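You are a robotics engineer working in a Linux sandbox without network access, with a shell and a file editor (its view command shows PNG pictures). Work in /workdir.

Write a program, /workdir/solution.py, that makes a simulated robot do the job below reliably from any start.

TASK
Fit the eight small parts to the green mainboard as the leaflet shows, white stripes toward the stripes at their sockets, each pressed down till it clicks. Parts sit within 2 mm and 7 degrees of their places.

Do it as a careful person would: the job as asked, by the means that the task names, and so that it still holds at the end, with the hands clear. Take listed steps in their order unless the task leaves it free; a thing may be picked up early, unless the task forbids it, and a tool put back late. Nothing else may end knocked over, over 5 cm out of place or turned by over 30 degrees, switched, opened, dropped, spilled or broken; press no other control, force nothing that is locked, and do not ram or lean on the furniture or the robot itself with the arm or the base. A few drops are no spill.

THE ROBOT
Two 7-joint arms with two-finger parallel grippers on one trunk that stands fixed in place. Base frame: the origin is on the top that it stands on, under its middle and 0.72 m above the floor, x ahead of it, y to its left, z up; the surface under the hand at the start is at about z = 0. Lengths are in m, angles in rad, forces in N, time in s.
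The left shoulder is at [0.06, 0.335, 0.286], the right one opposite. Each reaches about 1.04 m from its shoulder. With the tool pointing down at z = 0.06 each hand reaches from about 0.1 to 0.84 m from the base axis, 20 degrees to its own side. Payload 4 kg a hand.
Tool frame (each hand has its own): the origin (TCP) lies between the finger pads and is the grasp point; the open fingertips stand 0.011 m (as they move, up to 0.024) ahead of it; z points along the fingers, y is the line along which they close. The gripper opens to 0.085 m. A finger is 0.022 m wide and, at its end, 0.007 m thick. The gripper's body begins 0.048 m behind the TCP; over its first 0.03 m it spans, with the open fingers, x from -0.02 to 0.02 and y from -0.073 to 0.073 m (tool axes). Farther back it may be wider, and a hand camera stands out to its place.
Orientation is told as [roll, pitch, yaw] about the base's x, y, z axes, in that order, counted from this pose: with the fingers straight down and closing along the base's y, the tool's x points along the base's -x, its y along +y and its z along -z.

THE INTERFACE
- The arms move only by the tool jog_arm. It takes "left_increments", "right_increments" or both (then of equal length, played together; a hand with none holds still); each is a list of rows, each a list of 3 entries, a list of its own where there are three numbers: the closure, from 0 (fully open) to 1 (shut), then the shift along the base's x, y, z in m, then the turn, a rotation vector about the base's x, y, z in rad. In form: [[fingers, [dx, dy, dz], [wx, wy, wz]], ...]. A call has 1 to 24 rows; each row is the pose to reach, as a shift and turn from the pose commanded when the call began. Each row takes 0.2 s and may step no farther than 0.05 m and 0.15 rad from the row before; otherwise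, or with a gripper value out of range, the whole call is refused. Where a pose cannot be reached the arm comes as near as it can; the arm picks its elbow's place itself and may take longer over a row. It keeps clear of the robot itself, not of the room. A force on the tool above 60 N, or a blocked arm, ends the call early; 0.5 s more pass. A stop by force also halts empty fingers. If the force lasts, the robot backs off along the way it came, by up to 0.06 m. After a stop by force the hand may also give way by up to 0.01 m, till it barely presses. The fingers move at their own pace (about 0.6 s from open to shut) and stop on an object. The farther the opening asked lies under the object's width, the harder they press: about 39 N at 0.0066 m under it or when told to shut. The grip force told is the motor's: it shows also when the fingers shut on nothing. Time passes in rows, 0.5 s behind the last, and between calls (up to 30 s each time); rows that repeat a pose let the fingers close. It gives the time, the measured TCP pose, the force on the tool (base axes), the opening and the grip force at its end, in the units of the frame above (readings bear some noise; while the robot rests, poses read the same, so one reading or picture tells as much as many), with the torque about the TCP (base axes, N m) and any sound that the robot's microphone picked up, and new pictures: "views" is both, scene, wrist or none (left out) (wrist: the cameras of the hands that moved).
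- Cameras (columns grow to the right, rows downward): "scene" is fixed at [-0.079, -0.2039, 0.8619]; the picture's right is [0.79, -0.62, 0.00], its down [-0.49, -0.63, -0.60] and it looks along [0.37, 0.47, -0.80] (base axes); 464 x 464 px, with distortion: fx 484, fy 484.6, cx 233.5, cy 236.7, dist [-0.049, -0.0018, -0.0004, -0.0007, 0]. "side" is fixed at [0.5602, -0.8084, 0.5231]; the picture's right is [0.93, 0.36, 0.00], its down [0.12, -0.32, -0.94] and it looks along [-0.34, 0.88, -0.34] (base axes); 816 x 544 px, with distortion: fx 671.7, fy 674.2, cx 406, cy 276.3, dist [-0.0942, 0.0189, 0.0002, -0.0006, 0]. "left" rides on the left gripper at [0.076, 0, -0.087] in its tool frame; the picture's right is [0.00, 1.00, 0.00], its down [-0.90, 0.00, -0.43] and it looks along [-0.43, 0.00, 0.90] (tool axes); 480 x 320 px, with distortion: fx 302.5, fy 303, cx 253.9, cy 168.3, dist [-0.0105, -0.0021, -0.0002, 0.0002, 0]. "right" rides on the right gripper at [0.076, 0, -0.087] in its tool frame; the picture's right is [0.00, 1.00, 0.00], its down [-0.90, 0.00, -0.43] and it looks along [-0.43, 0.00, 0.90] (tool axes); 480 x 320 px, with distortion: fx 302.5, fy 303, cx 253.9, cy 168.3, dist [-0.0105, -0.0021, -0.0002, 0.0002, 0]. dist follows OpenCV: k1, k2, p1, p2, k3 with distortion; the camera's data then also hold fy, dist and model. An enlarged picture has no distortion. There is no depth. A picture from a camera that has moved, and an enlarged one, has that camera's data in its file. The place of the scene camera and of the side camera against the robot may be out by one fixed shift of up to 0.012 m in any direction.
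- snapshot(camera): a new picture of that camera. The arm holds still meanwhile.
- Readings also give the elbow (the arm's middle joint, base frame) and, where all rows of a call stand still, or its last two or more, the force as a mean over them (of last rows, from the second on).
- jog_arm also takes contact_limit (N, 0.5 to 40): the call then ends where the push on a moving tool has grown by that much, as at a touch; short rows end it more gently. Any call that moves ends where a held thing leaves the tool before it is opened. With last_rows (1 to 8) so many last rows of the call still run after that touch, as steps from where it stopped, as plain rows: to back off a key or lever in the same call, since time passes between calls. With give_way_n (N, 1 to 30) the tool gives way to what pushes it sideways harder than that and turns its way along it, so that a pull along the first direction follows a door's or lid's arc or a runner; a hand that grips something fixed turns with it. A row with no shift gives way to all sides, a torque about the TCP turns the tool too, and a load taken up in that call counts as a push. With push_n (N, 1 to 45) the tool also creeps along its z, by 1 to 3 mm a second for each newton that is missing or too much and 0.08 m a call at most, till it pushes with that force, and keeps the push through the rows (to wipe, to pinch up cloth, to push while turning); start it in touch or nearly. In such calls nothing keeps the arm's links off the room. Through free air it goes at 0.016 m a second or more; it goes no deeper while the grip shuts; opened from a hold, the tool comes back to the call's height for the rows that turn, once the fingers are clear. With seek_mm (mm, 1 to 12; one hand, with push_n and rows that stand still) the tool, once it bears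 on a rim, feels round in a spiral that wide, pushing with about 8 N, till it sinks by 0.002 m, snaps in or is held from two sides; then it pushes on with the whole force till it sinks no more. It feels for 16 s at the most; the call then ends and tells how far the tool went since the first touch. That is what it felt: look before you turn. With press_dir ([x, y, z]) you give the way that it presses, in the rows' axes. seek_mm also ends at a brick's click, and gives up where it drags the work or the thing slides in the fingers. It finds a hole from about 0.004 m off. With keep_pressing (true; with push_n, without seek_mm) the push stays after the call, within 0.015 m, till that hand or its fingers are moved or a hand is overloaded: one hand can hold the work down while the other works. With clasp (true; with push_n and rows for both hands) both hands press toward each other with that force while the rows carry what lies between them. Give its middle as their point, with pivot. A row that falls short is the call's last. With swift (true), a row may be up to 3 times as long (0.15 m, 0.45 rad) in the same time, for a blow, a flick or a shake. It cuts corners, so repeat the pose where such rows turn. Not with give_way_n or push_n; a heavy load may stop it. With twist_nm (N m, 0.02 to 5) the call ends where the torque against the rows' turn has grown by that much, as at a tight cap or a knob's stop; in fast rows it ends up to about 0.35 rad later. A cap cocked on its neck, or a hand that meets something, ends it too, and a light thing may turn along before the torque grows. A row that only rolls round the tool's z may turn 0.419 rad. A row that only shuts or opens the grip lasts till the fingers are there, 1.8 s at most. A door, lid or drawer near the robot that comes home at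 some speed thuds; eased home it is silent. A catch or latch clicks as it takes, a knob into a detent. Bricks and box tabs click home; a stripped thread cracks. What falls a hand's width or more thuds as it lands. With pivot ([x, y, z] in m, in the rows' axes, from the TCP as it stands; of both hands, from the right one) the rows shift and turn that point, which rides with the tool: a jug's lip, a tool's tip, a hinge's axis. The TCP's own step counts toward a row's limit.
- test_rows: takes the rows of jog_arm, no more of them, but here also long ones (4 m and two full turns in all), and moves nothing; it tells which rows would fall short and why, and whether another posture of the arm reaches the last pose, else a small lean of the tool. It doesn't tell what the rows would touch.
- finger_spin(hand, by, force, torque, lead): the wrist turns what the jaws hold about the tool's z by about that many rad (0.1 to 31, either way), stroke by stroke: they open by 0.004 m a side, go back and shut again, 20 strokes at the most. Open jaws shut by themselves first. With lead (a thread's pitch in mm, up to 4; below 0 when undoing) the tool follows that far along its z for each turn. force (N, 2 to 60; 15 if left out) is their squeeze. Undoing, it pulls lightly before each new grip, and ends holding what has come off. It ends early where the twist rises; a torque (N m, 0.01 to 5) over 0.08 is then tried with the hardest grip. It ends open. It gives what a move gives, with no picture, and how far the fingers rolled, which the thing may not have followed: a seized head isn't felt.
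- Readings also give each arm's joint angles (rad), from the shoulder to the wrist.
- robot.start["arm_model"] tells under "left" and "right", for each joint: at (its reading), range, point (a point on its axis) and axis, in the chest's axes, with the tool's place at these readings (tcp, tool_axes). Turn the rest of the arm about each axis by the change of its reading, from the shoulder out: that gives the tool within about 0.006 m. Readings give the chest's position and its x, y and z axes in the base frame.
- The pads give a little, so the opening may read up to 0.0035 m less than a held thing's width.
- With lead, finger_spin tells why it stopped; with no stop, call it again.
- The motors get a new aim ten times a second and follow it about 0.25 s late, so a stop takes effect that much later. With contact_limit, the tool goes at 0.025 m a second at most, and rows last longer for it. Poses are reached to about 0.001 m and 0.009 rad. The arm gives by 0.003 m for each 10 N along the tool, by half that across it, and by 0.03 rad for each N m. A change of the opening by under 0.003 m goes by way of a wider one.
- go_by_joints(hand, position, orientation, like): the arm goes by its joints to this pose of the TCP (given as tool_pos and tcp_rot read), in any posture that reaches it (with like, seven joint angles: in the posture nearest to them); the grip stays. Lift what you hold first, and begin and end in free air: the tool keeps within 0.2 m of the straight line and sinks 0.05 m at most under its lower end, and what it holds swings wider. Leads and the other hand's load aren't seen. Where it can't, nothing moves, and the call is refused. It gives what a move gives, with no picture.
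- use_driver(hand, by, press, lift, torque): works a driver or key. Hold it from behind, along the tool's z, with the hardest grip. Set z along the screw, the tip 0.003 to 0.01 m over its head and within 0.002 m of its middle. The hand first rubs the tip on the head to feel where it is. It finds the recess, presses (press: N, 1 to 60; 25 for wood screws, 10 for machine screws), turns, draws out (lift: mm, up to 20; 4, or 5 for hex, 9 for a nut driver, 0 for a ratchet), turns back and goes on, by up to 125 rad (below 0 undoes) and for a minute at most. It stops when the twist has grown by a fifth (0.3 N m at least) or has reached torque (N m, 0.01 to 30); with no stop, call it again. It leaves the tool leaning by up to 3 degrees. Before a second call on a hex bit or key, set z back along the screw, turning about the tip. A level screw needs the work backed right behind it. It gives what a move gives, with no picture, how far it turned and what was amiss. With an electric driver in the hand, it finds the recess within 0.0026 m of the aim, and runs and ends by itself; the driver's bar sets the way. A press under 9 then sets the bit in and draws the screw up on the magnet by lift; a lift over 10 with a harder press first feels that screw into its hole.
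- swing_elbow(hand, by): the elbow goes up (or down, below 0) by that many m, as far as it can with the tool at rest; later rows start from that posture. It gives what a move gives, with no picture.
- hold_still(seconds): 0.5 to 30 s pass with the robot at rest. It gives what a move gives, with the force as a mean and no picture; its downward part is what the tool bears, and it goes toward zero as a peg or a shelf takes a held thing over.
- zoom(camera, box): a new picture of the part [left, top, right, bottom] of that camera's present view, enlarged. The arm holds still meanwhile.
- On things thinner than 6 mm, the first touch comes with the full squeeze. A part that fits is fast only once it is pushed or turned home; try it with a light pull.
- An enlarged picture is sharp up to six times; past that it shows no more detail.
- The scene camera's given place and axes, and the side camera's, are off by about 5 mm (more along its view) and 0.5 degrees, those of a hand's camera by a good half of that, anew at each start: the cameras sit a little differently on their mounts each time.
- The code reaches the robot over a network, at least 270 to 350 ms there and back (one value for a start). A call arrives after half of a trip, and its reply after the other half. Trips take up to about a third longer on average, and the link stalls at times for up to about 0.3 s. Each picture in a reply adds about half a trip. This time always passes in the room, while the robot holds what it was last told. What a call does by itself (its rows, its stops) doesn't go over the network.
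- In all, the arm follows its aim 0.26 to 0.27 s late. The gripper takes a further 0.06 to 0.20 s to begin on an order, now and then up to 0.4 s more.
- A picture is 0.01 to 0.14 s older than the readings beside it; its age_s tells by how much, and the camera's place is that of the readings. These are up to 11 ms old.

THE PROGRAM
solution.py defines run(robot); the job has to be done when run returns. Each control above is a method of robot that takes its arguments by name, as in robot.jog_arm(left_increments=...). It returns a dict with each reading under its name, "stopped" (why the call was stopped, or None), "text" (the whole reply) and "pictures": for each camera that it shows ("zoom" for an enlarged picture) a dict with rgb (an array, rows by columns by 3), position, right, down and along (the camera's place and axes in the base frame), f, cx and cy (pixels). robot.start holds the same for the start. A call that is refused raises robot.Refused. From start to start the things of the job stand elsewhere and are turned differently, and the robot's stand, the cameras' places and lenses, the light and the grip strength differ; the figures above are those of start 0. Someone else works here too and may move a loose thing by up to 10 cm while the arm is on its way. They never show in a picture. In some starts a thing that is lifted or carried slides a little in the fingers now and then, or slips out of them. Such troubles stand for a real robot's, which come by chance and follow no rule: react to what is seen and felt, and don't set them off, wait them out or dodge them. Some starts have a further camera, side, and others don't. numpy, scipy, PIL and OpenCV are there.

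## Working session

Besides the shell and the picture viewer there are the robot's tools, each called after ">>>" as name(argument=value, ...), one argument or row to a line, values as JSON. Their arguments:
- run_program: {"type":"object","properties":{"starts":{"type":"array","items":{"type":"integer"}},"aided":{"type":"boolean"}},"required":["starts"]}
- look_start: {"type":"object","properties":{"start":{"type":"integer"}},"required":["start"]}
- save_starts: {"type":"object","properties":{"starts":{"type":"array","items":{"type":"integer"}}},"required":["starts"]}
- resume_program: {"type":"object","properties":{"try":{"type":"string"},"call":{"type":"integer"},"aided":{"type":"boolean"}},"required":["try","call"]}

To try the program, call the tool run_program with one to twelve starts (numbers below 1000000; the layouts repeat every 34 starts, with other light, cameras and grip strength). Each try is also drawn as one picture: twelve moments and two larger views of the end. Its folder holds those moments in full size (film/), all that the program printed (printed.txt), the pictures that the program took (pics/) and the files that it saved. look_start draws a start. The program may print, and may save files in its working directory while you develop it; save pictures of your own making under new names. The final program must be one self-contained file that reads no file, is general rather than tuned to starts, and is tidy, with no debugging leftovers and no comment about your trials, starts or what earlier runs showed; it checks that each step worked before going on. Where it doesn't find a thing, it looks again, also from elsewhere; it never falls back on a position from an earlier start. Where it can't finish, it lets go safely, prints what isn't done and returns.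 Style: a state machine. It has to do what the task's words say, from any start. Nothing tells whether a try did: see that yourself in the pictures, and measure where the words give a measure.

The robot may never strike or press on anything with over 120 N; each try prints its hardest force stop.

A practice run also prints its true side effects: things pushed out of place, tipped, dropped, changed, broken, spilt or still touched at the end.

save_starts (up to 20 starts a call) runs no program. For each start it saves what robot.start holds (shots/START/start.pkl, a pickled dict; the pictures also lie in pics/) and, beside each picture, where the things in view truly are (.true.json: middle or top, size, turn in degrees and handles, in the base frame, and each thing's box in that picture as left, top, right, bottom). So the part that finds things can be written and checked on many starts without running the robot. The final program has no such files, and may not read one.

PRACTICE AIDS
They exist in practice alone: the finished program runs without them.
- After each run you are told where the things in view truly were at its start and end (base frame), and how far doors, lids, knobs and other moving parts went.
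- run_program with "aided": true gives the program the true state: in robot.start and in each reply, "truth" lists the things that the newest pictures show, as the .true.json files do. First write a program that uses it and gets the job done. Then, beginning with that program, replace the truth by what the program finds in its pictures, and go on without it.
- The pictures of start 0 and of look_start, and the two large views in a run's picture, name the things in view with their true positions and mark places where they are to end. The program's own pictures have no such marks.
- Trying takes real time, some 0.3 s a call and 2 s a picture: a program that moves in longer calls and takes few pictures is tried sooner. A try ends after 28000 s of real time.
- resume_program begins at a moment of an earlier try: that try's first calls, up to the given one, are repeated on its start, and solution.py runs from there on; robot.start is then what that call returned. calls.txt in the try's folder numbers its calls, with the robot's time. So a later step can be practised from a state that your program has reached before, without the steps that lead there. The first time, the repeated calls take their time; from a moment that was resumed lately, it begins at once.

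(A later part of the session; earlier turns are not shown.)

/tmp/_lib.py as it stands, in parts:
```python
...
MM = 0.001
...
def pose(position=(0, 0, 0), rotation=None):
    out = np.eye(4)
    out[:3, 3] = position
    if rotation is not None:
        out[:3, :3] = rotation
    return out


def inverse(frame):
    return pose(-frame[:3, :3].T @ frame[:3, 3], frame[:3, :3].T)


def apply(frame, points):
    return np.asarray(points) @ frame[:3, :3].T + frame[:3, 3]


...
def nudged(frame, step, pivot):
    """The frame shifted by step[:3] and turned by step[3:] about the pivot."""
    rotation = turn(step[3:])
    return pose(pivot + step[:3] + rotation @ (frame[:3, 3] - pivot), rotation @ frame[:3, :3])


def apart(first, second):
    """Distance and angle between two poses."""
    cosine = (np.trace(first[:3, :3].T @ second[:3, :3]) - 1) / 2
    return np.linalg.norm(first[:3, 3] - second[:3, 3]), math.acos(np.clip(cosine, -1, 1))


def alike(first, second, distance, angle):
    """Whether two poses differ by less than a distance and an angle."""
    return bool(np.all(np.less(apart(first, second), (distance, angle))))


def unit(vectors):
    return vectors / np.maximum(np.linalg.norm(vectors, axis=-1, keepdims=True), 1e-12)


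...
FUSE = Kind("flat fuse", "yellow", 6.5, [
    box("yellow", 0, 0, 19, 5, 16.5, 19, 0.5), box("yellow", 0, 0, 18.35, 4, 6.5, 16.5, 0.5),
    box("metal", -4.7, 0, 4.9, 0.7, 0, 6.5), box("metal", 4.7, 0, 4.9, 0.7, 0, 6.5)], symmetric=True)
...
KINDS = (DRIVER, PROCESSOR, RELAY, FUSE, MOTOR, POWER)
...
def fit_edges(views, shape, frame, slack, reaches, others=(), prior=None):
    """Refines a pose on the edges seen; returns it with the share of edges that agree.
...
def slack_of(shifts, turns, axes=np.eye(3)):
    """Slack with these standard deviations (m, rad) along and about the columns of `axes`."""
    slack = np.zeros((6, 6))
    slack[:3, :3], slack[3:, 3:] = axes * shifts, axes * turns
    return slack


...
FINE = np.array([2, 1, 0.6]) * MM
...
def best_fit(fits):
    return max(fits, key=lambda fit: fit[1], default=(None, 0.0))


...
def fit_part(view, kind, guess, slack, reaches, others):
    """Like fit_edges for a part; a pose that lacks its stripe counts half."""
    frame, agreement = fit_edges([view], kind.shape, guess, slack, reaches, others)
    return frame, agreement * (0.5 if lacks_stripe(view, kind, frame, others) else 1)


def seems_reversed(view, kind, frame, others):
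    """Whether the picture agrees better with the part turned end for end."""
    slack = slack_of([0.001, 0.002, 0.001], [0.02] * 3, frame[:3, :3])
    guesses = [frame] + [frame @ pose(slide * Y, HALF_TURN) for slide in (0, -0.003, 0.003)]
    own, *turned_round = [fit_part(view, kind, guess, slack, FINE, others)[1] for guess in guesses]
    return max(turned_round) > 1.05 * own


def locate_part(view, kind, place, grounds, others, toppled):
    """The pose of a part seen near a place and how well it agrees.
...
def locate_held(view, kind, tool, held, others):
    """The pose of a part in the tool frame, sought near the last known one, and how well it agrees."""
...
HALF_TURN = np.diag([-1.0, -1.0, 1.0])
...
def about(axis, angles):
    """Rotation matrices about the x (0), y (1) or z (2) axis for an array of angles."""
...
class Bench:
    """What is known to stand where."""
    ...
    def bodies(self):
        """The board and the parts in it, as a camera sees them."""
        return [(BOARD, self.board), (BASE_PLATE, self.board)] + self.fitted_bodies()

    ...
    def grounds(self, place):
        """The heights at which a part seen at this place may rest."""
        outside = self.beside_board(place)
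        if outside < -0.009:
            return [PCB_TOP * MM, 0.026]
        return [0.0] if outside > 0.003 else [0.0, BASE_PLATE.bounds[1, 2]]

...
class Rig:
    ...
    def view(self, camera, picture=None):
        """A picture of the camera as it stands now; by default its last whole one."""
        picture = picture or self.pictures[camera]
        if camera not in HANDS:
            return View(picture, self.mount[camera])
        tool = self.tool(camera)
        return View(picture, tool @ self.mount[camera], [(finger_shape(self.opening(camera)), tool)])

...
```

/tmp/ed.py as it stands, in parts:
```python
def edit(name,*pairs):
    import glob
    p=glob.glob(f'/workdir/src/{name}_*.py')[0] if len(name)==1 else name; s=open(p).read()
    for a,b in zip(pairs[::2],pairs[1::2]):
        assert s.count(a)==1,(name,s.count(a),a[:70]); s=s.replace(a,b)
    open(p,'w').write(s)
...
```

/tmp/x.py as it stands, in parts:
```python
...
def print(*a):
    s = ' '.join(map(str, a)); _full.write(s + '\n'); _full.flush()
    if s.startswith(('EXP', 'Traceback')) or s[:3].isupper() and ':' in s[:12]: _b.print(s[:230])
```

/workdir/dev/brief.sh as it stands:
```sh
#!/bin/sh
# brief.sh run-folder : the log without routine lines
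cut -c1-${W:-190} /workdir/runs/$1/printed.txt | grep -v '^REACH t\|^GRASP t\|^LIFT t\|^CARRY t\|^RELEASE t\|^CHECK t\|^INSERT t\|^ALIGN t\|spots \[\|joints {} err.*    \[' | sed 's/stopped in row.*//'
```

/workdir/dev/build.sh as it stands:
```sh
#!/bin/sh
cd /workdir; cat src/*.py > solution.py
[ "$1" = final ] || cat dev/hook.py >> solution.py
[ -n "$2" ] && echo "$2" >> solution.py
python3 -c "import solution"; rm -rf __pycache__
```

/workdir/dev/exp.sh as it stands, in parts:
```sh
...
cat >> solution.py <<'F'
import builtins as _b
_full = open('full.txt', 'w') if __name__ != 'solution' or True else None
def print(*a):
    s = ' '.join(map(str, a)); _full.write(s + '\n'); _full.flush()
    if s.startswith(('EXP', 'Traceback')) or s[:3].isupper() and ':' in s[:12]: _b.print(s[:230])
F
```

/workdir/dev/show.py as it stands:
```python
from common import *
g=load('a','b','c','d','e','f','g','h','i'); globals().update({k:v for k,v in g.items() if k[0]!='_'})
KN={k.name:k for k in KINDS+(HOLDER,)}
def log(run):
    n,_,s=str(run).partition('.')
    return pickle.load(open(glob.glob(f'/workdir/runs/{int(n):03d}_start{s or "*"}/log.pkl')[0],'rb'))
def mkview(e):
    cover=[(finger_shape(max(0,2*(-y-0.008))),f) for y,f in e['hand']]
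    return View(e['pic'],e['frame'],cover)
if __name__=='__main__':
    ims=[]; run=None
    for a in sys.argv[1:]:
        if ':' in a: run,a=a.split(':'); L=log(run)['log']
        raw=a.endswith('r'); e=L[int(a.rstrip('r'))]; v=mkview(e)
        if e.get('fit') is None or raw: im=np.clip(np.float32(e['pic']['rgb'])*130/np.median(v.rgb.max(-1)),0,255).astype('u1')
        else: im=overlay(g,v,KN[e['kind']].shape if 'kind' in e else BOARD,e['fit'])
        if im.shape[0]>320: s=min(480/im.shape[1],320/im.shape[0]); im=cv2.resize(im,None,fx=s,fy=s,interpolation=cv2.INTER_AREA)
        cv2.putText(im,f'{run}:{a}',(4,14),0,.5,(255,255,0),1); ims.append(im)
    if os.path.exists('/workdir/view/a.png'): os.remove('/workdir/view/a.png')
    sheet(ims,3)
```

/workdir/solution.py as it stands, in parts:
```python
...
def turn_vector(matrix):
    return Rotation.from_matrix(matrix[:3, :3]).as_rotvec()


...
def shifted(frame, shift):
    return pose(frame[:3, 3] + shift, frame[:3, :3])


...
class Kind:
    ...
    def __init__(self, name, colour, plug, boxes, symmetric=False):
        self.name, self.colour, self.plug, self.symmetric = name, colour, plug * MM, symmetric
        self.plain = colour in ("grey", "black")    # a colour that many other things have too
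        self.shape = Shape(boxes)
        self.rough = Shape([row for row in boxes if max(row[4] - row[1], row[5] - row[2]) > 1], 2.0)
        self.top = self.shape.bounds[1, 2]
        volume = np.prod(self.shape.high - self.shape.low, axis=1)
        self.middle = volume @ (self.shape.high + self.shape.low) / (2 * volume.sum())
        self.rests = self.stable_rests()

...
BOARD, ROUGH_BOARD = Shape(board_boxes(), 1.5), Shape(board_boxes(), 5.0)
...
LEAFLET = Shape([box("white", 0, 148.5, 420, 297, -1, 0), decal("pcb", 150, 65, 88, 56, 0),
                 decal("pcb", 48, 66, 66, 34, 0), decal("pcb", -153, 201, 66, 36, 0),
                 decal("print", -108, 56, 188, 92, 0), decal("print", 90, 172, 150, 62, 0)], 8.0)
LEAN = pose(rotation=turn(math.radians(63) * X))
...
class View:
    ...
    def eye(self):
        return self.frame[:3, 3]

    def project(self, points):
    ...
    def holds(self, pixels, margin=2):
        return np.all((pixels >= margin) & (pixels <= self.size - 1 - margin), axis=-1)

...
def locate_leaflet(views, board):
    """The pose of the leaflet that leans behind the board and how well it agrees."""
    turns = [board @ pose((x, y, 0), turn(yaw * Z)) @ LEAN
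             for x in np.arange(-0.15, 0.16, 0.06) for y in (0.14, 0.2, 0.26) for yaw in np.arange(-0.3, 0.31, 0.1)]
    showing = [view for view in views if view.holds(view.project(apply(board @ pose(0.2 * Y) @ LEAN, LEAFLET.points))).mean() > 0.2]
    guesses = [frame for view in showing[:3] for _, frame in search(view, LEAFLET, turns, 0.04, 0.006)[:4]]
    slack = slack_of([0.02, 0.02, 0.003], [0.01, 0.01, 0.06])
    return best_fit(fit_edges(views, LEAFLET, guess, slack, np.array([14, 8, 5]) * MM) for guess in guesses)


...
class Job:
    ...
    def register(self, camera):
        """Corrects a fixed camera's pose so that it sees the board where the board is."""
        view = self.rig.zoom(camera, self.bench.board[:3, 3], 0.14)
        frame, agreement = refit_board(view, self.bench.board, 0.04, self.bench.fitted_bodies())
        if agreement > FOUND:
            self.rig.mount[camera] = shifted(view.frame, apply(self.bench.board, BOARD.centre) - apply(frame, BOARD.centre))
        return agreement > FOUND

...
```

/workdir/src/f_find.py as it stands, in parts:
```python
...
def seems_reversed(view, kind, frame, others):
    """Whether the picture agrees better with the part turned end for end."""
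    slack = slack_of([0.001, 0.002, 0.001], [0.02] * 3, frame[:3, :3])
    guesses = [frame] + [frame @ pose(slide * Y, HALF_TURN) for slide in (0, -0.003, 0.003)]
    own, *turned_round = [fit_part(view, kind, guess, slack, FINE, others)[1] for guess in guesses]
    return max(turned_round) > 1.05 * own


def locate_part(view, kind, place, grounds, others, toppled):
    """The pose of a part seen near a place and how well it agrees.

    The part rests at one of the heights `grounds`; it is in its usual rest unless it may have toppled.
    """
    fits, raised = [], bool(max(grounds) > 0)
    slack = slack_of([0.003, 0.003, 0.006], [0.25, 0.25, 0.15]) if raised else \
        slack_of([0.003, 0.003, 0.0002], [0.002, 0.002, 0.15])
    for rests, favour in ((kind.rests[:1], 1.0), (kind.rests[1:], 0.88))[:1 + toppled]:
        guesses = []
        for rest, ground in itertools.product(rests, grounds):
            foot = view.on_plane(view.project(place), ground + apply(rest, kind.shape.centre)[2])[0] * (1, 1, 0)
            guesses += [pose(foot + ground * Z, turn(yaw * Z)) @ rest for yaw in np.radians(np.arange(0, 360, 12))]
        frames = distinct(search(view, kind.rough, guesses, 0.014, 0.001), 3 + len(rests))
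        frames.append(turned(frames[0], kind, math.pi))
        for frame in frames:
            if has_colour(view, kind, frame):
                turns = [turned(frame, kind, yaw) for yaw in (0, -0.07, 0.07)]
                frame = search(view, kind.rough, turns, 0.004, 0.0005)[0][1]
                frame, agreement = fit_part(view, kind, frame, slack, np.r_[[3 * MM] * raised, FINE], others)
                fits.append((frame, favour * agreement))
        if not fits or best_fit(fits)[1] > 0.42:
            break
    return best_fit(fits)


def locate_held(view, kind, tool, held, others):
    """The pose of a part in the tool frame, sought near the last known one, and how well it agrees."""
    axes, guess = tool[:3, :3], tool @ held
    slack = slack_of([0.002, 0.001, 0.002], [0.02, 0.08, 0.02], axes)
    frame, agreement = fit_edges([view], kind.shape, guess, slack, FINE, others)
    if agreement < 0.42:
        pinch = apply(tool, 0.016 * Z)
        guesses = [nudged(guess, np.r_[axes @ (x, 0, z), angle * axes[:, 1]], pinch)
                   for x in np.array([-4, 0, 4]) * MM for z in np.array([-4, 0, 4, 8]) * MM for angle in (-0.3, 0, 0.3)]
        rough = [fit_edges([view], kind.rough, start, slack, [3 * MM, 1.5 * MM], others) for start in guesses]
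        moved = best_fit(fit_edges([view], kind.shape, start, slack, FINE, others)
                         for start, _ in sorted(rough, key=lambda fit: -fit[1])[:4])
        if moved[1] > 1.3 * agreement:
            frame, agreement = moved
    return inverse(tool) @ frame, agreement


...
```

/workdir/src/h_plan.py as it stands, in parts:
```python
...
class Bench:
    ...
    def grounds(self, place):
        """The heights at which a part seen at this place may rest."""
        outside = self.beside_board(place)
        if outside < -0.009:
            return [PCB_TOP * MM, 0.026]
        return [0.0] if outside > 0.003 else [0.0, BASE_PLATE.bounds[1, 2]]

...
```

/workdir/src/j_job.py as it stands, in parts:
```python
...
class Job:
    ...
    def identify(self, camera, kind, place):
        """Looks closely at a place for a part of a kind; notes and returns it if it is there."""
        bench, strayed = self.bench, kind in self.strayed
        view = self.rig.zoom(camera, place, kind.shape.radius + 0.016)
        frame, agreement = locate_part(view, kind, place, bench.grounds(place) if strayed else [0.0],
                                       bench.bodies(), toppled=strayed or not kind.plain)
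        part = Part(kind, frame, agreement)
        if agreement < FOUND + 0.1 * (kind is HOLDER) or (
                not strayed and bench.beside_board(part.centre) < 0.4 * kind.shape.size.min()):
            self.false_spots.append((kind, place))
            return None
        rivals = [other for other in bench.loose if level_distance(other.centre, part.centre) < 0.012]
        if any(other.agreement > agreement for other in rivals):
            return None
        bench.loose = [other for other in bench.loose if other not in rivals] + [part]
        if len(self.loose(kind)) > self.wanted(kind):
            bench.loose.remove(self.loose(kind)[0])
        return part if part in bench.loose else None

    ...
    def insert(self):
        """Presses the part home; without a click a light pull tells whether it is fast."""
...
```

View /workdir/view/a.png

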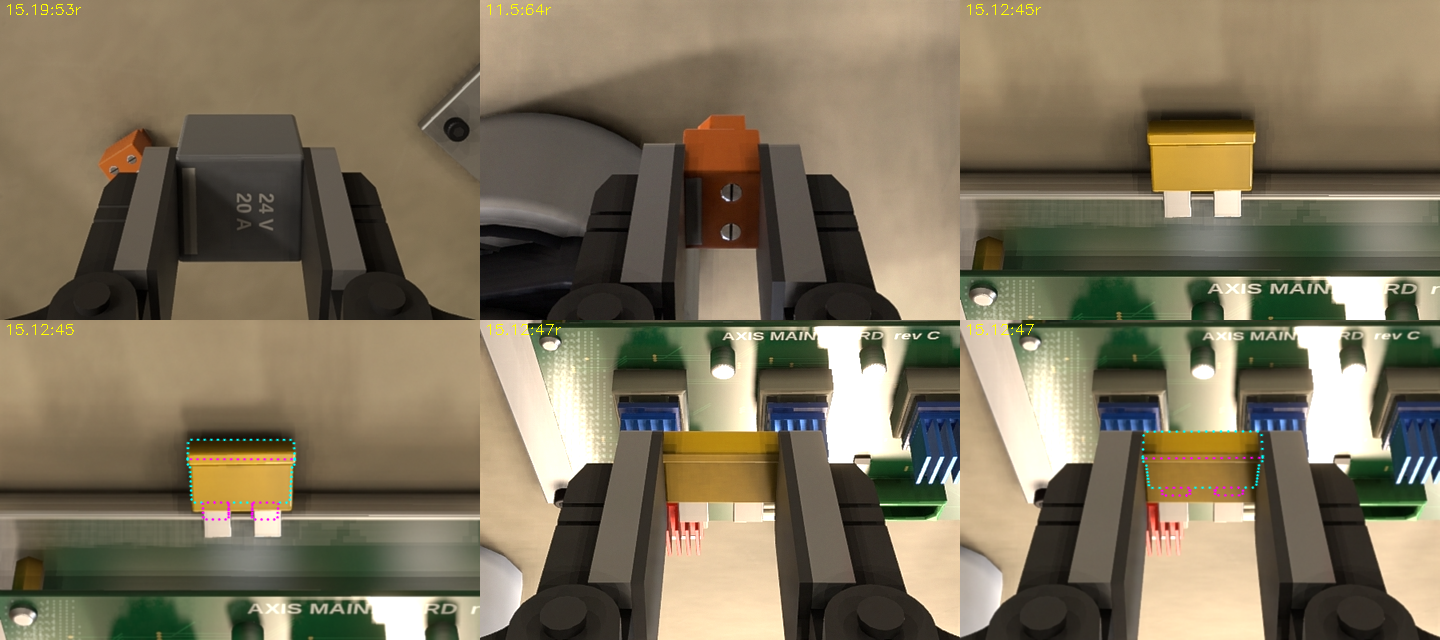

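```bash
cd /workdir; export OMP_NUM_THREADS=1 OPENBLAS_NUM_THREADS=1; python3 - <<'E'
import sys; sys.path.insert(0,'dev'); from ed import *
edit('f','''    guesses = [frame] + [frame @ pose(slide * Y, HALF_TURN) for slide in (0, -0.003, 0.003)]
    own, *turned_round = [fit_part(view, kind, guess, slack, FINE, others)[1] for guess in guesses]
    return max(turned_round) > 1.05 * own
''','''    own, turned_round = [max(fit_part(view, kind, frame @ pose(slide * Y, rotation), slack, FINE, others)[1]
                             for slide in (0, -0.003, 0.003)) for rotation in (None, HALF_TURN)]
    return turned_round > 1.05 * own
''','''        if not fits or best_fit(fits)[1] > 0.42:
            break
    return best_fit(fits)
''','''        if not fits or best_fit(fits)[1] > 0.42:
            break
    if fits and raised:
        frame = best_fit(fits)[0]
        centre = apply(frame, kind.shape.centre)
        for axis in about(2, np.radians(np.arange(0, 360, 45))) @ X:
            leaning = nudged(frame, np.r_[0.003 * unit(view.eye - centre), 0.3 * axis], centre)
            leaning, agreement = fit_part(view, kind, leaning, slack, np.r_[3 * MM, FINE], others)
            fits.append((leaning, 0.9 * agreement))
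    return best_fit(fits)
''','if agreement < 0.42:\n        pinch','if agreement < 0.5:\n        pinch')
edit('h','return [0.0] if outside > 0.003 else','return [0.0] if outside > 0.009 else')
edit('j','''locate_part(view, kind, place, bench.grounds(place) if strayed else [0.0],
                                       bench.bodies(), toppled=strayed or not kind.plain)''','''locate_part(view, kind, place, bench.grounds(place), bench.bodies(),
                                       toppled=strayed or not kind.plain)''')
E
cat > dev/t8.py <<'E'
from show import *
import re
def bench_of(L):
    B=Bench(); B.board=L['board']; return B
L=log('15.12'); B=bench_of(L)
for n,e in enumerate(L['log']):
    if e.get('kind')=='flat fuse':
        v=mkview(e)
        if e['tag']=='part':
            f,a=locate_part(v,FUSE,e['place'],[0.0,0.006],B.bodies(),True)
        elif e['tag']=='held':
            f,a=locate_held(v,FUSE,e['tool'],e['prior'],B.bodies()); f=e['tool']@f
        else: continue
        print(n,e['tag'],apply(f,FUSE.shape.centre).round(4),np.degrees(np.arccos(f[2,2])).round(),round(a,2))
rows=[]
for d in sorted(glob.glob('/workdir/runs/01[15]_start*')):
    run=str(int(d.split('/')[-1][:3]))+'.'+d.split('start')[-1]
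    L=log(run); B=bench_of(L); txt=open(d+'/printed.txt').read()
    for n in map(int,re.findall(r'LIFT t.*\n(?:      .*\n)*    locate_held \S+ #(\d+)',txt)):
        e=L['log'][n]; k=KN[e['kind']]
        v=mkview(e); F=e['fit']; o=B.bodies()
        f,a=locate_held(v,k,e['tool'],e['prior'],o)
        if not alike(e['tool']@f,F,0.001,0.03): print('changed',run,n,k.name,np.round(apart(e['tool']@f,F),3),round(a,2))
        if k.symmetric: continue
        W=F@pose(rotation=HALF_TURN); W=e['tool']@locate_held(v,k,e['tool'],inverse(e['tool'])@W,o)[0]
        rows.append((seems_reversed(v,k,F,o),seems_reversed(v,k,W,o),run,n,k.name))
print(len(rows),'false',[r for r in rows if r[0]],'missed',[r[2:] for r in rows if not r[1]])
E
python3 dev/t8.py
```

```text
8 part [0.275 0.193 0.005] 106.0 0.67
45 part [0.276 0.193 0.005] 105.0 0.59
47 held [0.291 0.193 0.076] 107.0 0.65
48 held [0.176 0.172 0.04 ] 20.0 0.66
49 held [0.174 0.171 0.039] 21.0 0.64
50 held [0.174 0.17  0.038] 21.0 0.64
51 part [0.105 0.105 0.002] 85.0 0.73
53 held [0.122 0.122 0.07 ] 87.0 0.64
54 held [0.178 0.171 0.042] 1.0 0.73
changed 15.12 47 flat fuse [0.005 0.346] 0.65
100 false [(np.True_, np.False_, '11.5', 64, 'power connector'), (np.True_, np.False_, '15.19', 53, 'relay')] missed [('11.1', 39, 'driver module'), ('11.18', 64, 'processor module'), ('11.18', 90, 'power connector'), ('11.23', 22, 'driver module'), ('11.5', 64, 'power connector'), ('15.12', 58, 'motor connector'), ('15.19', 39, 'driver module'), ('15.19', 53, 'relay'), ('15.20', 40, 'driver module'), ('15.24', 66, 'power connector'), ('15.31', 42, 'processor module')]
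```

```bash
cd /workdir; export OMP_NUM_THREADS=1 OPENBLAS_NUM_THREADS=1; cat > dev/t9.py <<'E'
from show import *
import re
rows=[]
for d in sorted(glob.glob('/workdir/runs/01[15]_start*')):
    run=str(int(d.split('/')[-1][:3]))+'.'+d.split('start')[-1]
    L=log(run); B=Bench(); B.board=L['board']; txt=open(d+'/printed.txt').read()
    for n in map(int,re.findall(r'LIFT t.*\n(?:      .*\n)*    locate_held \S+ #(\d+)',txt)):
        e=L['log'][n]; k=KN[e['kind']]
        if k.symmetric: continue
        v=mkview(e); F=e['fit']; o=B.bodies()
        def ratio(F):
            slack = slack_of([0.001, 0.002, 0.001], [0.02] * 3, F[:3, :3])
            a,b=[max(fit_edges([v],k.shape,F@pose(s*Y,r),slack,FINE,o)[1] for s in (0,-.003,.003)) for r in (None,HALF_TURN)]
            return b/a
        rows.append((ratio(F),ratio(F@pose(rotation=HALF_TURN)),k.name))
for k in KINDS:
    R=[r for r in rows if r[2]==k.name]
    if R: print(k.name,np.round(sorted(r[0] for r in R)[::-1][:14],2),'\n   ',np.round(sorted(r[1] for r in R)[:14],2))
E
python3 dev/t9.py
```

```text
driver module [1.   1.   0.99 0.94 0.93 0.93 0.92 0.87 0.86 0.85 0.84 0.83 0.83 0.83] 
    [1.   1.   1.01 1.06 1.07 1.08 1.09 1.15 1.16 1.17 1.19 1.2  1.21 1.21]
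processor module [0.97 0.97 0.95 0.95 0.83 0.82 0.8  0.77 0.76 0.75 0.75 0.73 0.72 0.72] 
    [1.03 1.03 1.05 1.06 1.21 1.21 1.26 1.31 1.31 1.34 1.34 1.36 1.38 1.39]
relay [1.03 0.75 0.72 0.71 0.7  0.66 0.66 0.65 0.64 0.62 0.62 0.59 0.58 0.54] 
    [0.97 1.33 1.38 1.4  1.43 1.52 1.52 1.53 1.57 1.61 1.62 1.69 1.72 1.84]
motor connector [0.75 0.74 0.72 0.71 0.68 0.64 0.62 0.59 0.52 0.51 0.49 0.39] 
    [1.32 1.36 1.39 1.41 1.47 1.56 1.6  1.71 1.92 1.98 2.03 2.58]
power connector [0.99 0.89 0.88 0.85 0.81 0.76 0.75 0.73 0.69 0.54 0.5  0.5  0.5  0.46] 
    [1.01 1.12 1.13 1.17 1.23 1.32 1.34 1.37 1.45 1.84 1.98 1.99 1.99 2.19]
```

```bash
cd /workdir; export OMP_NUM_THREADS=1 OPENBLAS_NUM_THREADS=1; python3 - <<'E'
import sys; sys.path.insert(0,'dev'); from ed import *
edit('f','''    own, turned_round = [max(fit_part(view, kind, frame @ pose(slide * Y, rotation), slack, FINE, others)[1]
                             for slide in (0, -0.003, 0.003)) for rotation in (None, HALF_TURN)]
    return turned_round > 1.05 * own
''','''    own, turned_round = [max(fit_edges([view], kind.shape, frame @ pose(slide * Y, rotation), slack, FINE, others)[1]
                             for slide in (0, -0.003, 0.003)) for rotation in (None, HALF_TURN)]
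    return turned_round > 1.06 * own
''')
E
cat src/d_view.py src/e_search.py; awk 'length>120{print FILENAME": "FNR": "length}' src/*.py; python3 -m pyflakes src/*.py 2>&1 | head -2
```

```text
# ---------------------------------------------------------------- pictures and edge fitting

TONE_AXES = np.array([[1, -1, 0], [0.5, 0.5, -1], [1 / 3, 1 / 3, 1 / 3]], np.float32)


def tone(rgb):
    """Red-green, yellow-blue and brightness on a log scale, where light and cast only add."""
    return np.log(np.asarray(rgb, np.float32) + 6) @ TONE_AXES.T


TONES = tone(list(COLOURS.values()))


def sample(image, pixels):
    """Bilinear values of an image at pixels (rows, columns, 2)."""
    return cv2.remap(image, pixels.astype(np.float32), None, cv2.INTER_LINEAR,
                     borderMode=cv2.BORDER_REPLICATE)


class View:
    """A picture with its camera; `cover` lists the bodies of the hand that hide part of it."""

    def __init__(self, picture, frame=None, cover=()):
        self.rgb = cv2.GaussianBlur(np.asarray(picture["rgb"], np.float32), (0, 0), 0.6)
        self.focal = np.array([picture["f"], picture.get("fy", picture["f"])])
        self.middle = np.array([picture["cx"], picture["cy"]])
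        self.distortion = np.array(picture.get("dist", np.zeros(5)), float)
        self.size = np.array(self.rgb.shape[1::-1])
        self.frame = told_camera(picture) if frame is None else frame
        self.cover = list(cover)

    @property
    def eye(self):
        return self.frame[:3, 3]

    def project(self, points):
        local = (points - self.eye) @ self.frame[:3, :3]
        flat = np.clip(local[..., :2] / np.maximum(local[..., 2:], 1e-3), -1.5, 1.5)
        x, y = flat[..., 0], flat[..., 1]
        k1, k2, p1, p2, k3 = self.distortion
        square = x * x + y * y
        scale = 1 + square * (k1 + square * (k2 + square * k3))
        bent = np.stack([x * scale + 2 * p1 * x * y + p2 * (square + 2 * x * x),
                         y * scale + 2 * p2 * x * y + p1 * (square + 2 * y * y)], -1)
        return bent * self.focal + self.middle - 0.5

    def rays(self, pixels):
        flat = (np.reshape(pixels, (-1, 1, 2)) + 0.5 - self.middle) / self.focal
        flat = cv2.undistortPoints(flat.astype(float), np.eye(3), self.distortion)[:, 0]
        return unit(np.column_stack([flat, np.ones(len(flat))])) @ self.frame[:3, :3].T

    def on_plane(self, pixels, height):
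        rays = self.rays(pixels)
        return self.eye + rays * (height - self.eye[2]) / np.minimum(rays[:, 2:], -1e-3)

    def holds(self, pixels, margin=2):
        return np.all((pixels >= margin) & (pixels <= self.size - 1 - margin), axis=-1)

    def offset(self, first, second):
        """How far the second point lies beside the line of sight through the first."""
        return np.linalg.norm(np.cross(unit(first - self.eye), second - self.eye))

    def pixel_size(self, point):
        return max((point - self.eye) @ self.frame[:3, 2], 0.02) / self.focal[0]


def told_camera(picture):
    axes = np.array([picture["right"], picture["down"], picture["along"]], float).T
    return pose(picture["position"], Rotation.from_matrix(axes).as_matrix())


class Outline:
    """The edge points of a shape that one view shows, with the contrast expected across each."""

    def __init__(self, view, shape, frame, others=()):
        self.view = view
        points = apply(frame, shape.points)
        index = np.flatnonzero(view.holds(view.project(points), 4))
        bodies = [(shape, frame)] + list(others) + view.cover
        distance = np.linalg.norm(points[index] - view.eye, axis=1)
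        sight = (points[index] - view.eye) / distance[:, None]
        index = index[cast_scene(bodies, view.eye, sight)[0] > distance - 0.4 * MM]
        points, sight = points[index], unit(points[index] - view.eye)
        across = np.cross(shape.tangent[index] @ frame[:3, :3].T, sight)
        lengthwise = np.linalg.norm(across, axis=1)
        across = unit(across)
        gap = max(0.2 * MM, 0.9 * view.pixel_size(apply(frame, shape.centre)))
        sides = [cast_scene(bodies, view.eye, unit(points + side * gap * across - view.eye))
                 for side in (1, -1)]
        (range_a, material_a, face_a, body_a), (range_b, material_b, face_b, body_b) = sides
        leap = np.abs(np.minimum(range_a, 9) - np.minimum(range_b, 9)) > 6 * gap + 1.5 * MM
        keep = (material_a != material_b) | (face_a != face_b) | leap
        keep &= ((body_a == 0) | (body_b == 0)) & (lengthwise > 0.3)
        contrast = (TONES[material_a] - TONES[material_b]) * (1, 1, 0.7)
        strength = np.linalg.norm(contrast, axis=1)
        shiny = (material_a == MATERIAL["metal"]) | (material_b == MATERIAL["metal"])
        certain = (strength > 0.3) & ~shiny
        outward, fillet = shape.outward[index], shape.fillet[shape.owner[index]]
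        local_across = across @ frame[:3, :3]
        facing = outward * (sight @ frame[:3, :3])
        rim = (facing.max(1) > 0) & (facing.min(1) < 0)
        side = np.sign(np.sum(outward * local_across, axis=1))[:, None]
        bulge = np.where(rim[:, None], side * local_across, unit(outward))
        self.index = index[keep]
        self.offset = (fillet[:, None] * (bulge - outward))[keep]
        self.points = shape.points[self.index] + self.offset
        self.across = local_across[keep]
        self.contrast = (unit(contrast) * certain[:, None])[keep]
        self.weight = (lengthwise * np.where(certain, 1.0, np.where(rim, 0.4, 0.15)))[keep]

    def measure(self, frame, reach):
        """Finds each edge within reach: the plane through the eye that holds it, and a weight."""
        view = self.view
        points, across = apply(frame, self.points), self.across @ frame[:3, :3].T
        if not len(points):
            return points, np.zeros(0)
        sight = unit(points - view.eye)
        pixel = view.pixel_size(points.mean(0))
        step = max(0.5 * pixel, reach / 14)
        count = max(int(reach / step), 3) + 3
        offsets = np.arange(-count, count + 1) * step
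        centre = view.project(points)
        normal = (view.project(points + MM * across) - centre) / MM
        along = (view.project(points + MM * np.cross(sight, across)) - centre) / MM
        line = centre[:, None] + offsets[:, None] * normal[:, None]
        profile = sum(sample(view.rgb, line + slide * MM * along[:, None]) for slide in (-0.35, 0, 0.35)) / 3
        ahead, behind = profile[:, 4:], profile[:, :-4]
        slope = np.linalg.norm(profile[:, 3:-1] - profile[:, 1:-3] + 0.5 * (ahead - behind), axis=2)
        change = (tone(ahead) - tone(behind)) * (1, 1, 0.7)
        agreement = np.einsum("nkc,nc->nk", unit(change), self.contrast)
        agreement = np.where(self.contrast.any(1)[:, None], np.clip(0.3 + 1.5 * agreement, 0, 1), 1)
        relative = slope / (np.linalg.norm(ahead + behind, axis=2) / 2 + 40)
        quality = relative ** 2 / (relative ** 2 + 0.13 ** 2) * agreement
        peak = (slope[:, 1:-1] >= slope[:, 2:]) & (slope[:, 1:-1] > slope[:, :-2])
        nearness = np.exp(-0.5 * (offsets[3:-3] / max(0.6 * reach, 1.5 * pixel)) ** 2)
        merit = quality[:, 1:-1] * peak * nearness
        rows, best = np.arange(len(points)), merit.argmax(1) + 1
        before, top, after = (slope[rows, best + k] for k in (-1, 0, 1))
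        found = offsets[best + 2] + step * np.clip(0.5 * (after - before) / (2 * top - before - after + 1e-6), -1, 1)
        weight = self.weight * quality[rows, best] * peak[rows, best - 1]
        weight *= np.where(self.contrast.any(1), 1, min(MM / reach, 1) ** 3)
        seen = unit(points + found[:, None] * across - view.eye)
        return unit(across - np.sum(across * seen, axis=1)[:, None] * seen), weight


def fit_edges(views, shape, frame, slack, reaches, others=(), prior=None):
    """Refines a pose on the edges seen; returns it with the share of edges that agree.

    The columns of `slack` (6 x n) are the shifts and turns about the shape's centre that the
    pose may take, each as long as its standard deviation from the prior (default: the guess).
    """
    prior = frame if prior is None else prior
    pivot = apply(prior, shape.centre)
    start = np.concatenate([apply(frame, shape.centre) - pivot, turn_vector(frame @ inverse(prior))])
    state = np.linalg.lstsq(slack, start, rcond=None)[0]
    agreeing = total = 0.0
    for reach in reaches:
        outlines = [Outline(view, shape, frame, others) for view in views]
        for _ in range(2):
            measured = [outline.measure(frame, reach) for outline in outlines]
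            for _ in range(3):
                centre = apply(frame, shape.centre)
                matrix, vector = np.eye(len(state)), -state
                agreeing = total = 0.0
                for outline, (normal, weight) in zip(outlines, measured):
                    points = apply(frame, outline.points)
                    error = np.sum(normal * (points - outline.view.eye), axis=1)
                    pixel = outline.view.pixel_size(centre)
                    scale = max(0.3 * reach, 0.12 * MM, 0.4 * pixel)
                    trust = weight / (1 + (error / scale) ** 2) ** 2 / (2.5 * scale) ** 2
                    rows = np.hstack([normal, np.cross(points - centre, normal)]) @ slack
                    matrix += rows.T @ (rows * trust[:, None])
                    vector -= rows.T @ (error * trust)
                    agreeing += np.sum(weight * np.exp(-0.5 * (error / max(0.25 * MM, 0.7 * pixel)) ** 2))
                    total += outline.weight.sum()
                state = state + np.linalg.solve(matrix, vector)
                frame = nudged(prior, slack @ state, pivot)
    return frame, agreeing / (total + 5)


def slack_of(shifts, turns, axes=np.eye(3)):
    """Slack with these standard deviations (m, rad) along and about the columns of `axes`."""
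    slack = np.zeros((6, 6))
    slack[:3, :3], slack[3:, 3:] = axes * shifts, axes * turns
    return slack


# ---------------------------------------------------------------- coarse search


def edge_field(view, blur):
    """Gradients of the three tones, levelled so that faint and strong edges count alike."""
    tones = tone(cv2.GaussianBlur(view.rgb, (0, 0), blur)) * np.float32([1, 1, 0.7])
    field = np.concatenate([cv2.Sobel(tones, -1, 1, 0), cv2.Sobel(tones, -1, 0, 1)], -1) * blur / 8
    return field / np.sqrt(np.sum(field ** 2, axis=-1, keepdims=True) + 0.05 ** 2)


def search(view, shape, guesses, span, grain, others=()):
    """Slides each guessed pose over its plane; returns (score, pose) pairs, the best first."""
    pixel = view.pixel_size(apply(guesses[0], shape.centre))
    field = edge_field(view, max(grain / pixel, 1.0))
    steps = np.arange(-span, span + 1e-9, max(0.8 * grain, pixel)) / pixel
    slides = np.stack(np.meshgrid(steps, steps), -1).reshape(-1, 2)
    results = []
    for guess in guesses:
        outline = Outline(view, shape, guess, others)
        points = apply(guess, outline.points)
        pixels = view.project(points)
        normal = unit(view.project(points + MM * outline.across @ guess[:3, :3].T) - pixels)
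        pattern = np.hstack([outline.contrast * normal[:, :1], outline.contrast * normal[:, 1:]])
        weight = outline.weight * outline.contrast.any(1)
        spots = np.clip(np.rint(pixels[:, None] + slides).astype(int), 0, view.size - 1)
        scores = np.einsum("nkc,nc->k", field[spots[..., 1], spots[..., 0]], pattern * weight[:, None])
        centre = apply(guess, shape.centre)
        before, after = view.on_plane(view.project(centre) + [(0, 0), slides[scores.argmax()]], centre[2])
        results.append((scores.max() / (weight.sum() + 8), shifted(guess, after - before)))
    return sorted(results, key=lambda result: -result[0])


src/f_find.py: 60: 132
src/j_job.py: 177: 124
python3.13: No module named pyflakes
```

View /workdir/runs/015_start31/film.png

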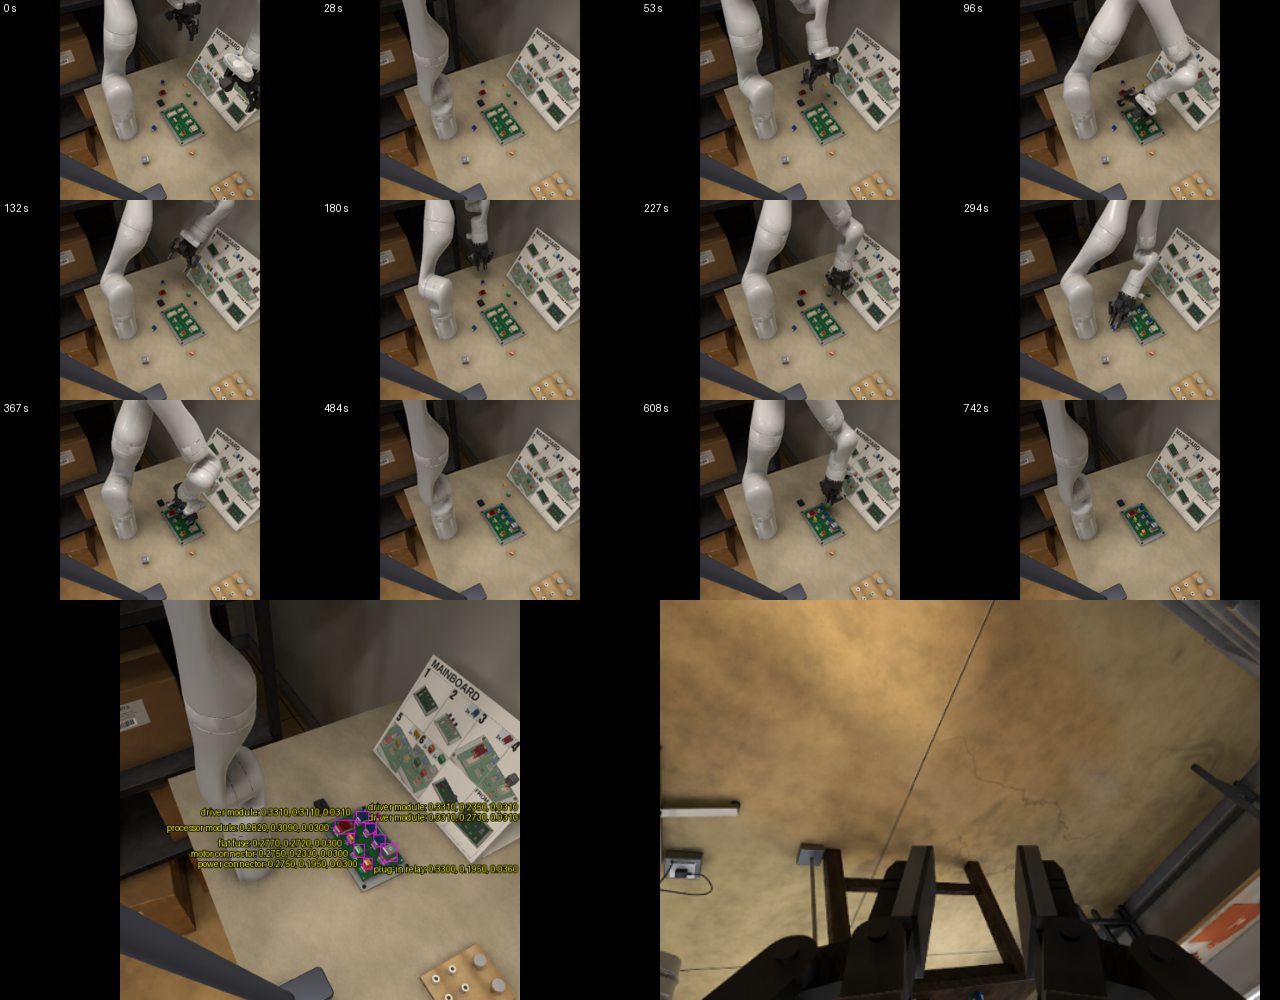

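```bash
cd /workdir; export OMP_NUM_THREADS=1 OPENBLAS_NUM_THREADS=1; python3 - <<'E'
import sys; sys.path.insert(0,'dev'); from ed import *
edit('f','''    showing = [view for view in views if view.holds(view.project(apply(board @ pose(0.2 * Y) @ LEAN, LEAFLET.points))).mean() > 0.2]
''','''    sheet = apply(board @ pose(0.2 * Y) @ LEAN, LEAFLET.points)
    showing = [view for view in views if view.holds(view.project(sheet)).mean() > 0.2]
''')
edit('j','''            self.rig.mount[camera] = shifted(view.frame, apply(self.bench.board, BOARD.centre) - apply(frame, BOARD.centre))
''','''            error = apply(frame, BOARD.centre) - apply(self.bench.board, BOARD.centre)
            self.rig.mount[camera] = shifted(view.frame, -error)
''')
s=open('dev/hook.py').read()
if '_full' not in s:
    s+='''import builtins as _b
_full = None
def print(*a):
    global _full
    _full = _full or open('full.txt', 'w')
    s = ' '.join(map(str, a)); _full.write(s + '\\n'); _full.flush()
    if s.startswith(('EXP', 'Traceback', 'All ', 'Not ', 'The ')) or s[:3].isupper() and ': ' in s[:13]: _b.print(s[:2000 if s[0] == 'T' else 110])
'''
    open('dev/hook.py','w').write(s)
E
dev/build.sh final; python3 - <<'E'
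import ast,re,collections
src=open('/workdir/solution.py').read(); t=ast.parse(src)
words=collections.Counter(re.findall(r'[A-Za-z_]\w*',src))
names=set()
for n in ast.walk(t):
    if isinstance(n,(ast.FunctionDef,ast.ClassDef)): names.add(n.name)
    if isinstance(n,ast.Name) and isinstance(n.ctx,ast.Store): names.add(n.id)
    if isinstance(n,ast.Attribute) and isinstance(n.ctx,ast.Store): names.add(n.attr)
    if isinstance(n,ast.alias): names.add((n.asname or n.name).split('.')[0])
    if isinstance(n,ast.arg): names.add(n.arg)
print([n for n in names if words[n]<2])
for f in ast.walk(t):
    if isinstance(f,ast.FunctionDef):
        st={n.id for n in ast.walk(f) if isinstance(n,ast.Name) and isinstance(n.ctx,ast.Store)}|{a.arg for a in f.args.args}
        ld={n.id for n in ast.walk(f) if isinstance(n,ast.Name) and isinstance(n.ctx,ast.Load)}
        u=st-ld-{'_','self'}
        if u: print(f.name,u)
attrs=collections.Counter(n.attr for n in ast.walk(t) if isinstance(n,ast.Attribute) and isinstance(n.ctx,ast.Load))
print({n.attr for n in ast.walk(t) if isinstance(n,ast.Attribute) and isinstance(n.ctx,ast.Store) and not attrs[n.attr]})
E
grep -n "prior=" src/*.py; grep -c "" solution.py; sed -i 's#/printed.txt#/full.txt#' dev/brief.sh; dev/build.sh dev
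```

```text
['set_down', 'find_board', 'survey', 'calibrate', 'align', 'choose', 'grasp', 'recover', 'insert', 'carry', 'check', 'park', 'release', 'finish']
{'top'}
src/d_view.py:146:def fit_edges(views, shape, frame, slack, reaches, others=(), prior=None):
2061
```

```bash
cd /workdir; export OMP_NUM_THREADS=1 OPENBLAS_NUM_THREADS=1; dev/build.sh final; python3 - <<'E'
import ast
t=ast.parse(open('/workdir/solution.py').read())
defs={f.name:f for f in ast.walk(t) if isinstance(f,ast.FunctionDef) and f.args.defaults}
use={}
for c in ast.walk(t):
    if isinstance(c,ast.Call):
        n=getattr(c.func,'id',None) or getattr(c.func,'attr',None)
        if n in defs: use.setdefault(n,[]).append((len(c.args),[k.arg for k in c.keywords]))
for n,f in defs.items():
    args=[a.arg for a in f.args.args if a.arg!='self']; d=args[len(args)-len(f.args.defaults):]
    for a in d:
        given=[args.index(a)<k or a in kw for k,kw in use.get(n,[])]
        if not any(given) or all(given): print(n,a,'never given' if not any(given) else 'always given')
E
python3 - <<'E'
import sys; sys.path.insert(0,'/workdir/dev'); from ed import *
edit('c','        self.top = self.shape.bounds[1, 2]\n','')
edit('d','others=(), prior=None):','others=()):','''each as long as its standard deviation from the prior (default: the guess).''','''each as long as its standard deviation from the guess.''',
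'''    prior = frame if prior is None else prior
    pivot = apply(prior, shape.centre)
    start = np.concatenate([apply(frame, shape.centre) - pivot, turn_vector(frame @ inverse(prior))])
    state = np.linalg.lstsq(slack, start, rcond=None)[0]
''','''    guess, pivot, state = frame, apply(frame, shape.centre), np.zeros(6)
''','np.eye(len(state))','np.eye(6)','nudged(prior, slack','nudged(guess, slack','`slack` (6 x n)','`slack` (6 x 6)')
E
dev/build.sh dev; python3 dev/t8.py | head -9
```

```text
fit_edges prior never given
plan_transfer shunned always given
__init__ shunned never given
__init__ holds never given
fitting limit always given
8 part [0.275 0.193 0.005] 106.0 0.67
45 part [0.276 0.193 0.005] 105.0 0.59
47 held [0.291 0.193 0.076] 107.0 0.65
48 held [0.176 0.172 0.04 ] 20.0 0.66
49 held [0.174 0.171 0.039] 21.0 0.64
50 held [0.174 0.17  0.038] 21.0 0.64
51 part [0.105 0.105 0.002] 85.0 0.73
53 held [0.122 0.122 0.07 ] 87.0 0.64
54 held [0.178 0.171 0.042] 1.0 0.73
```

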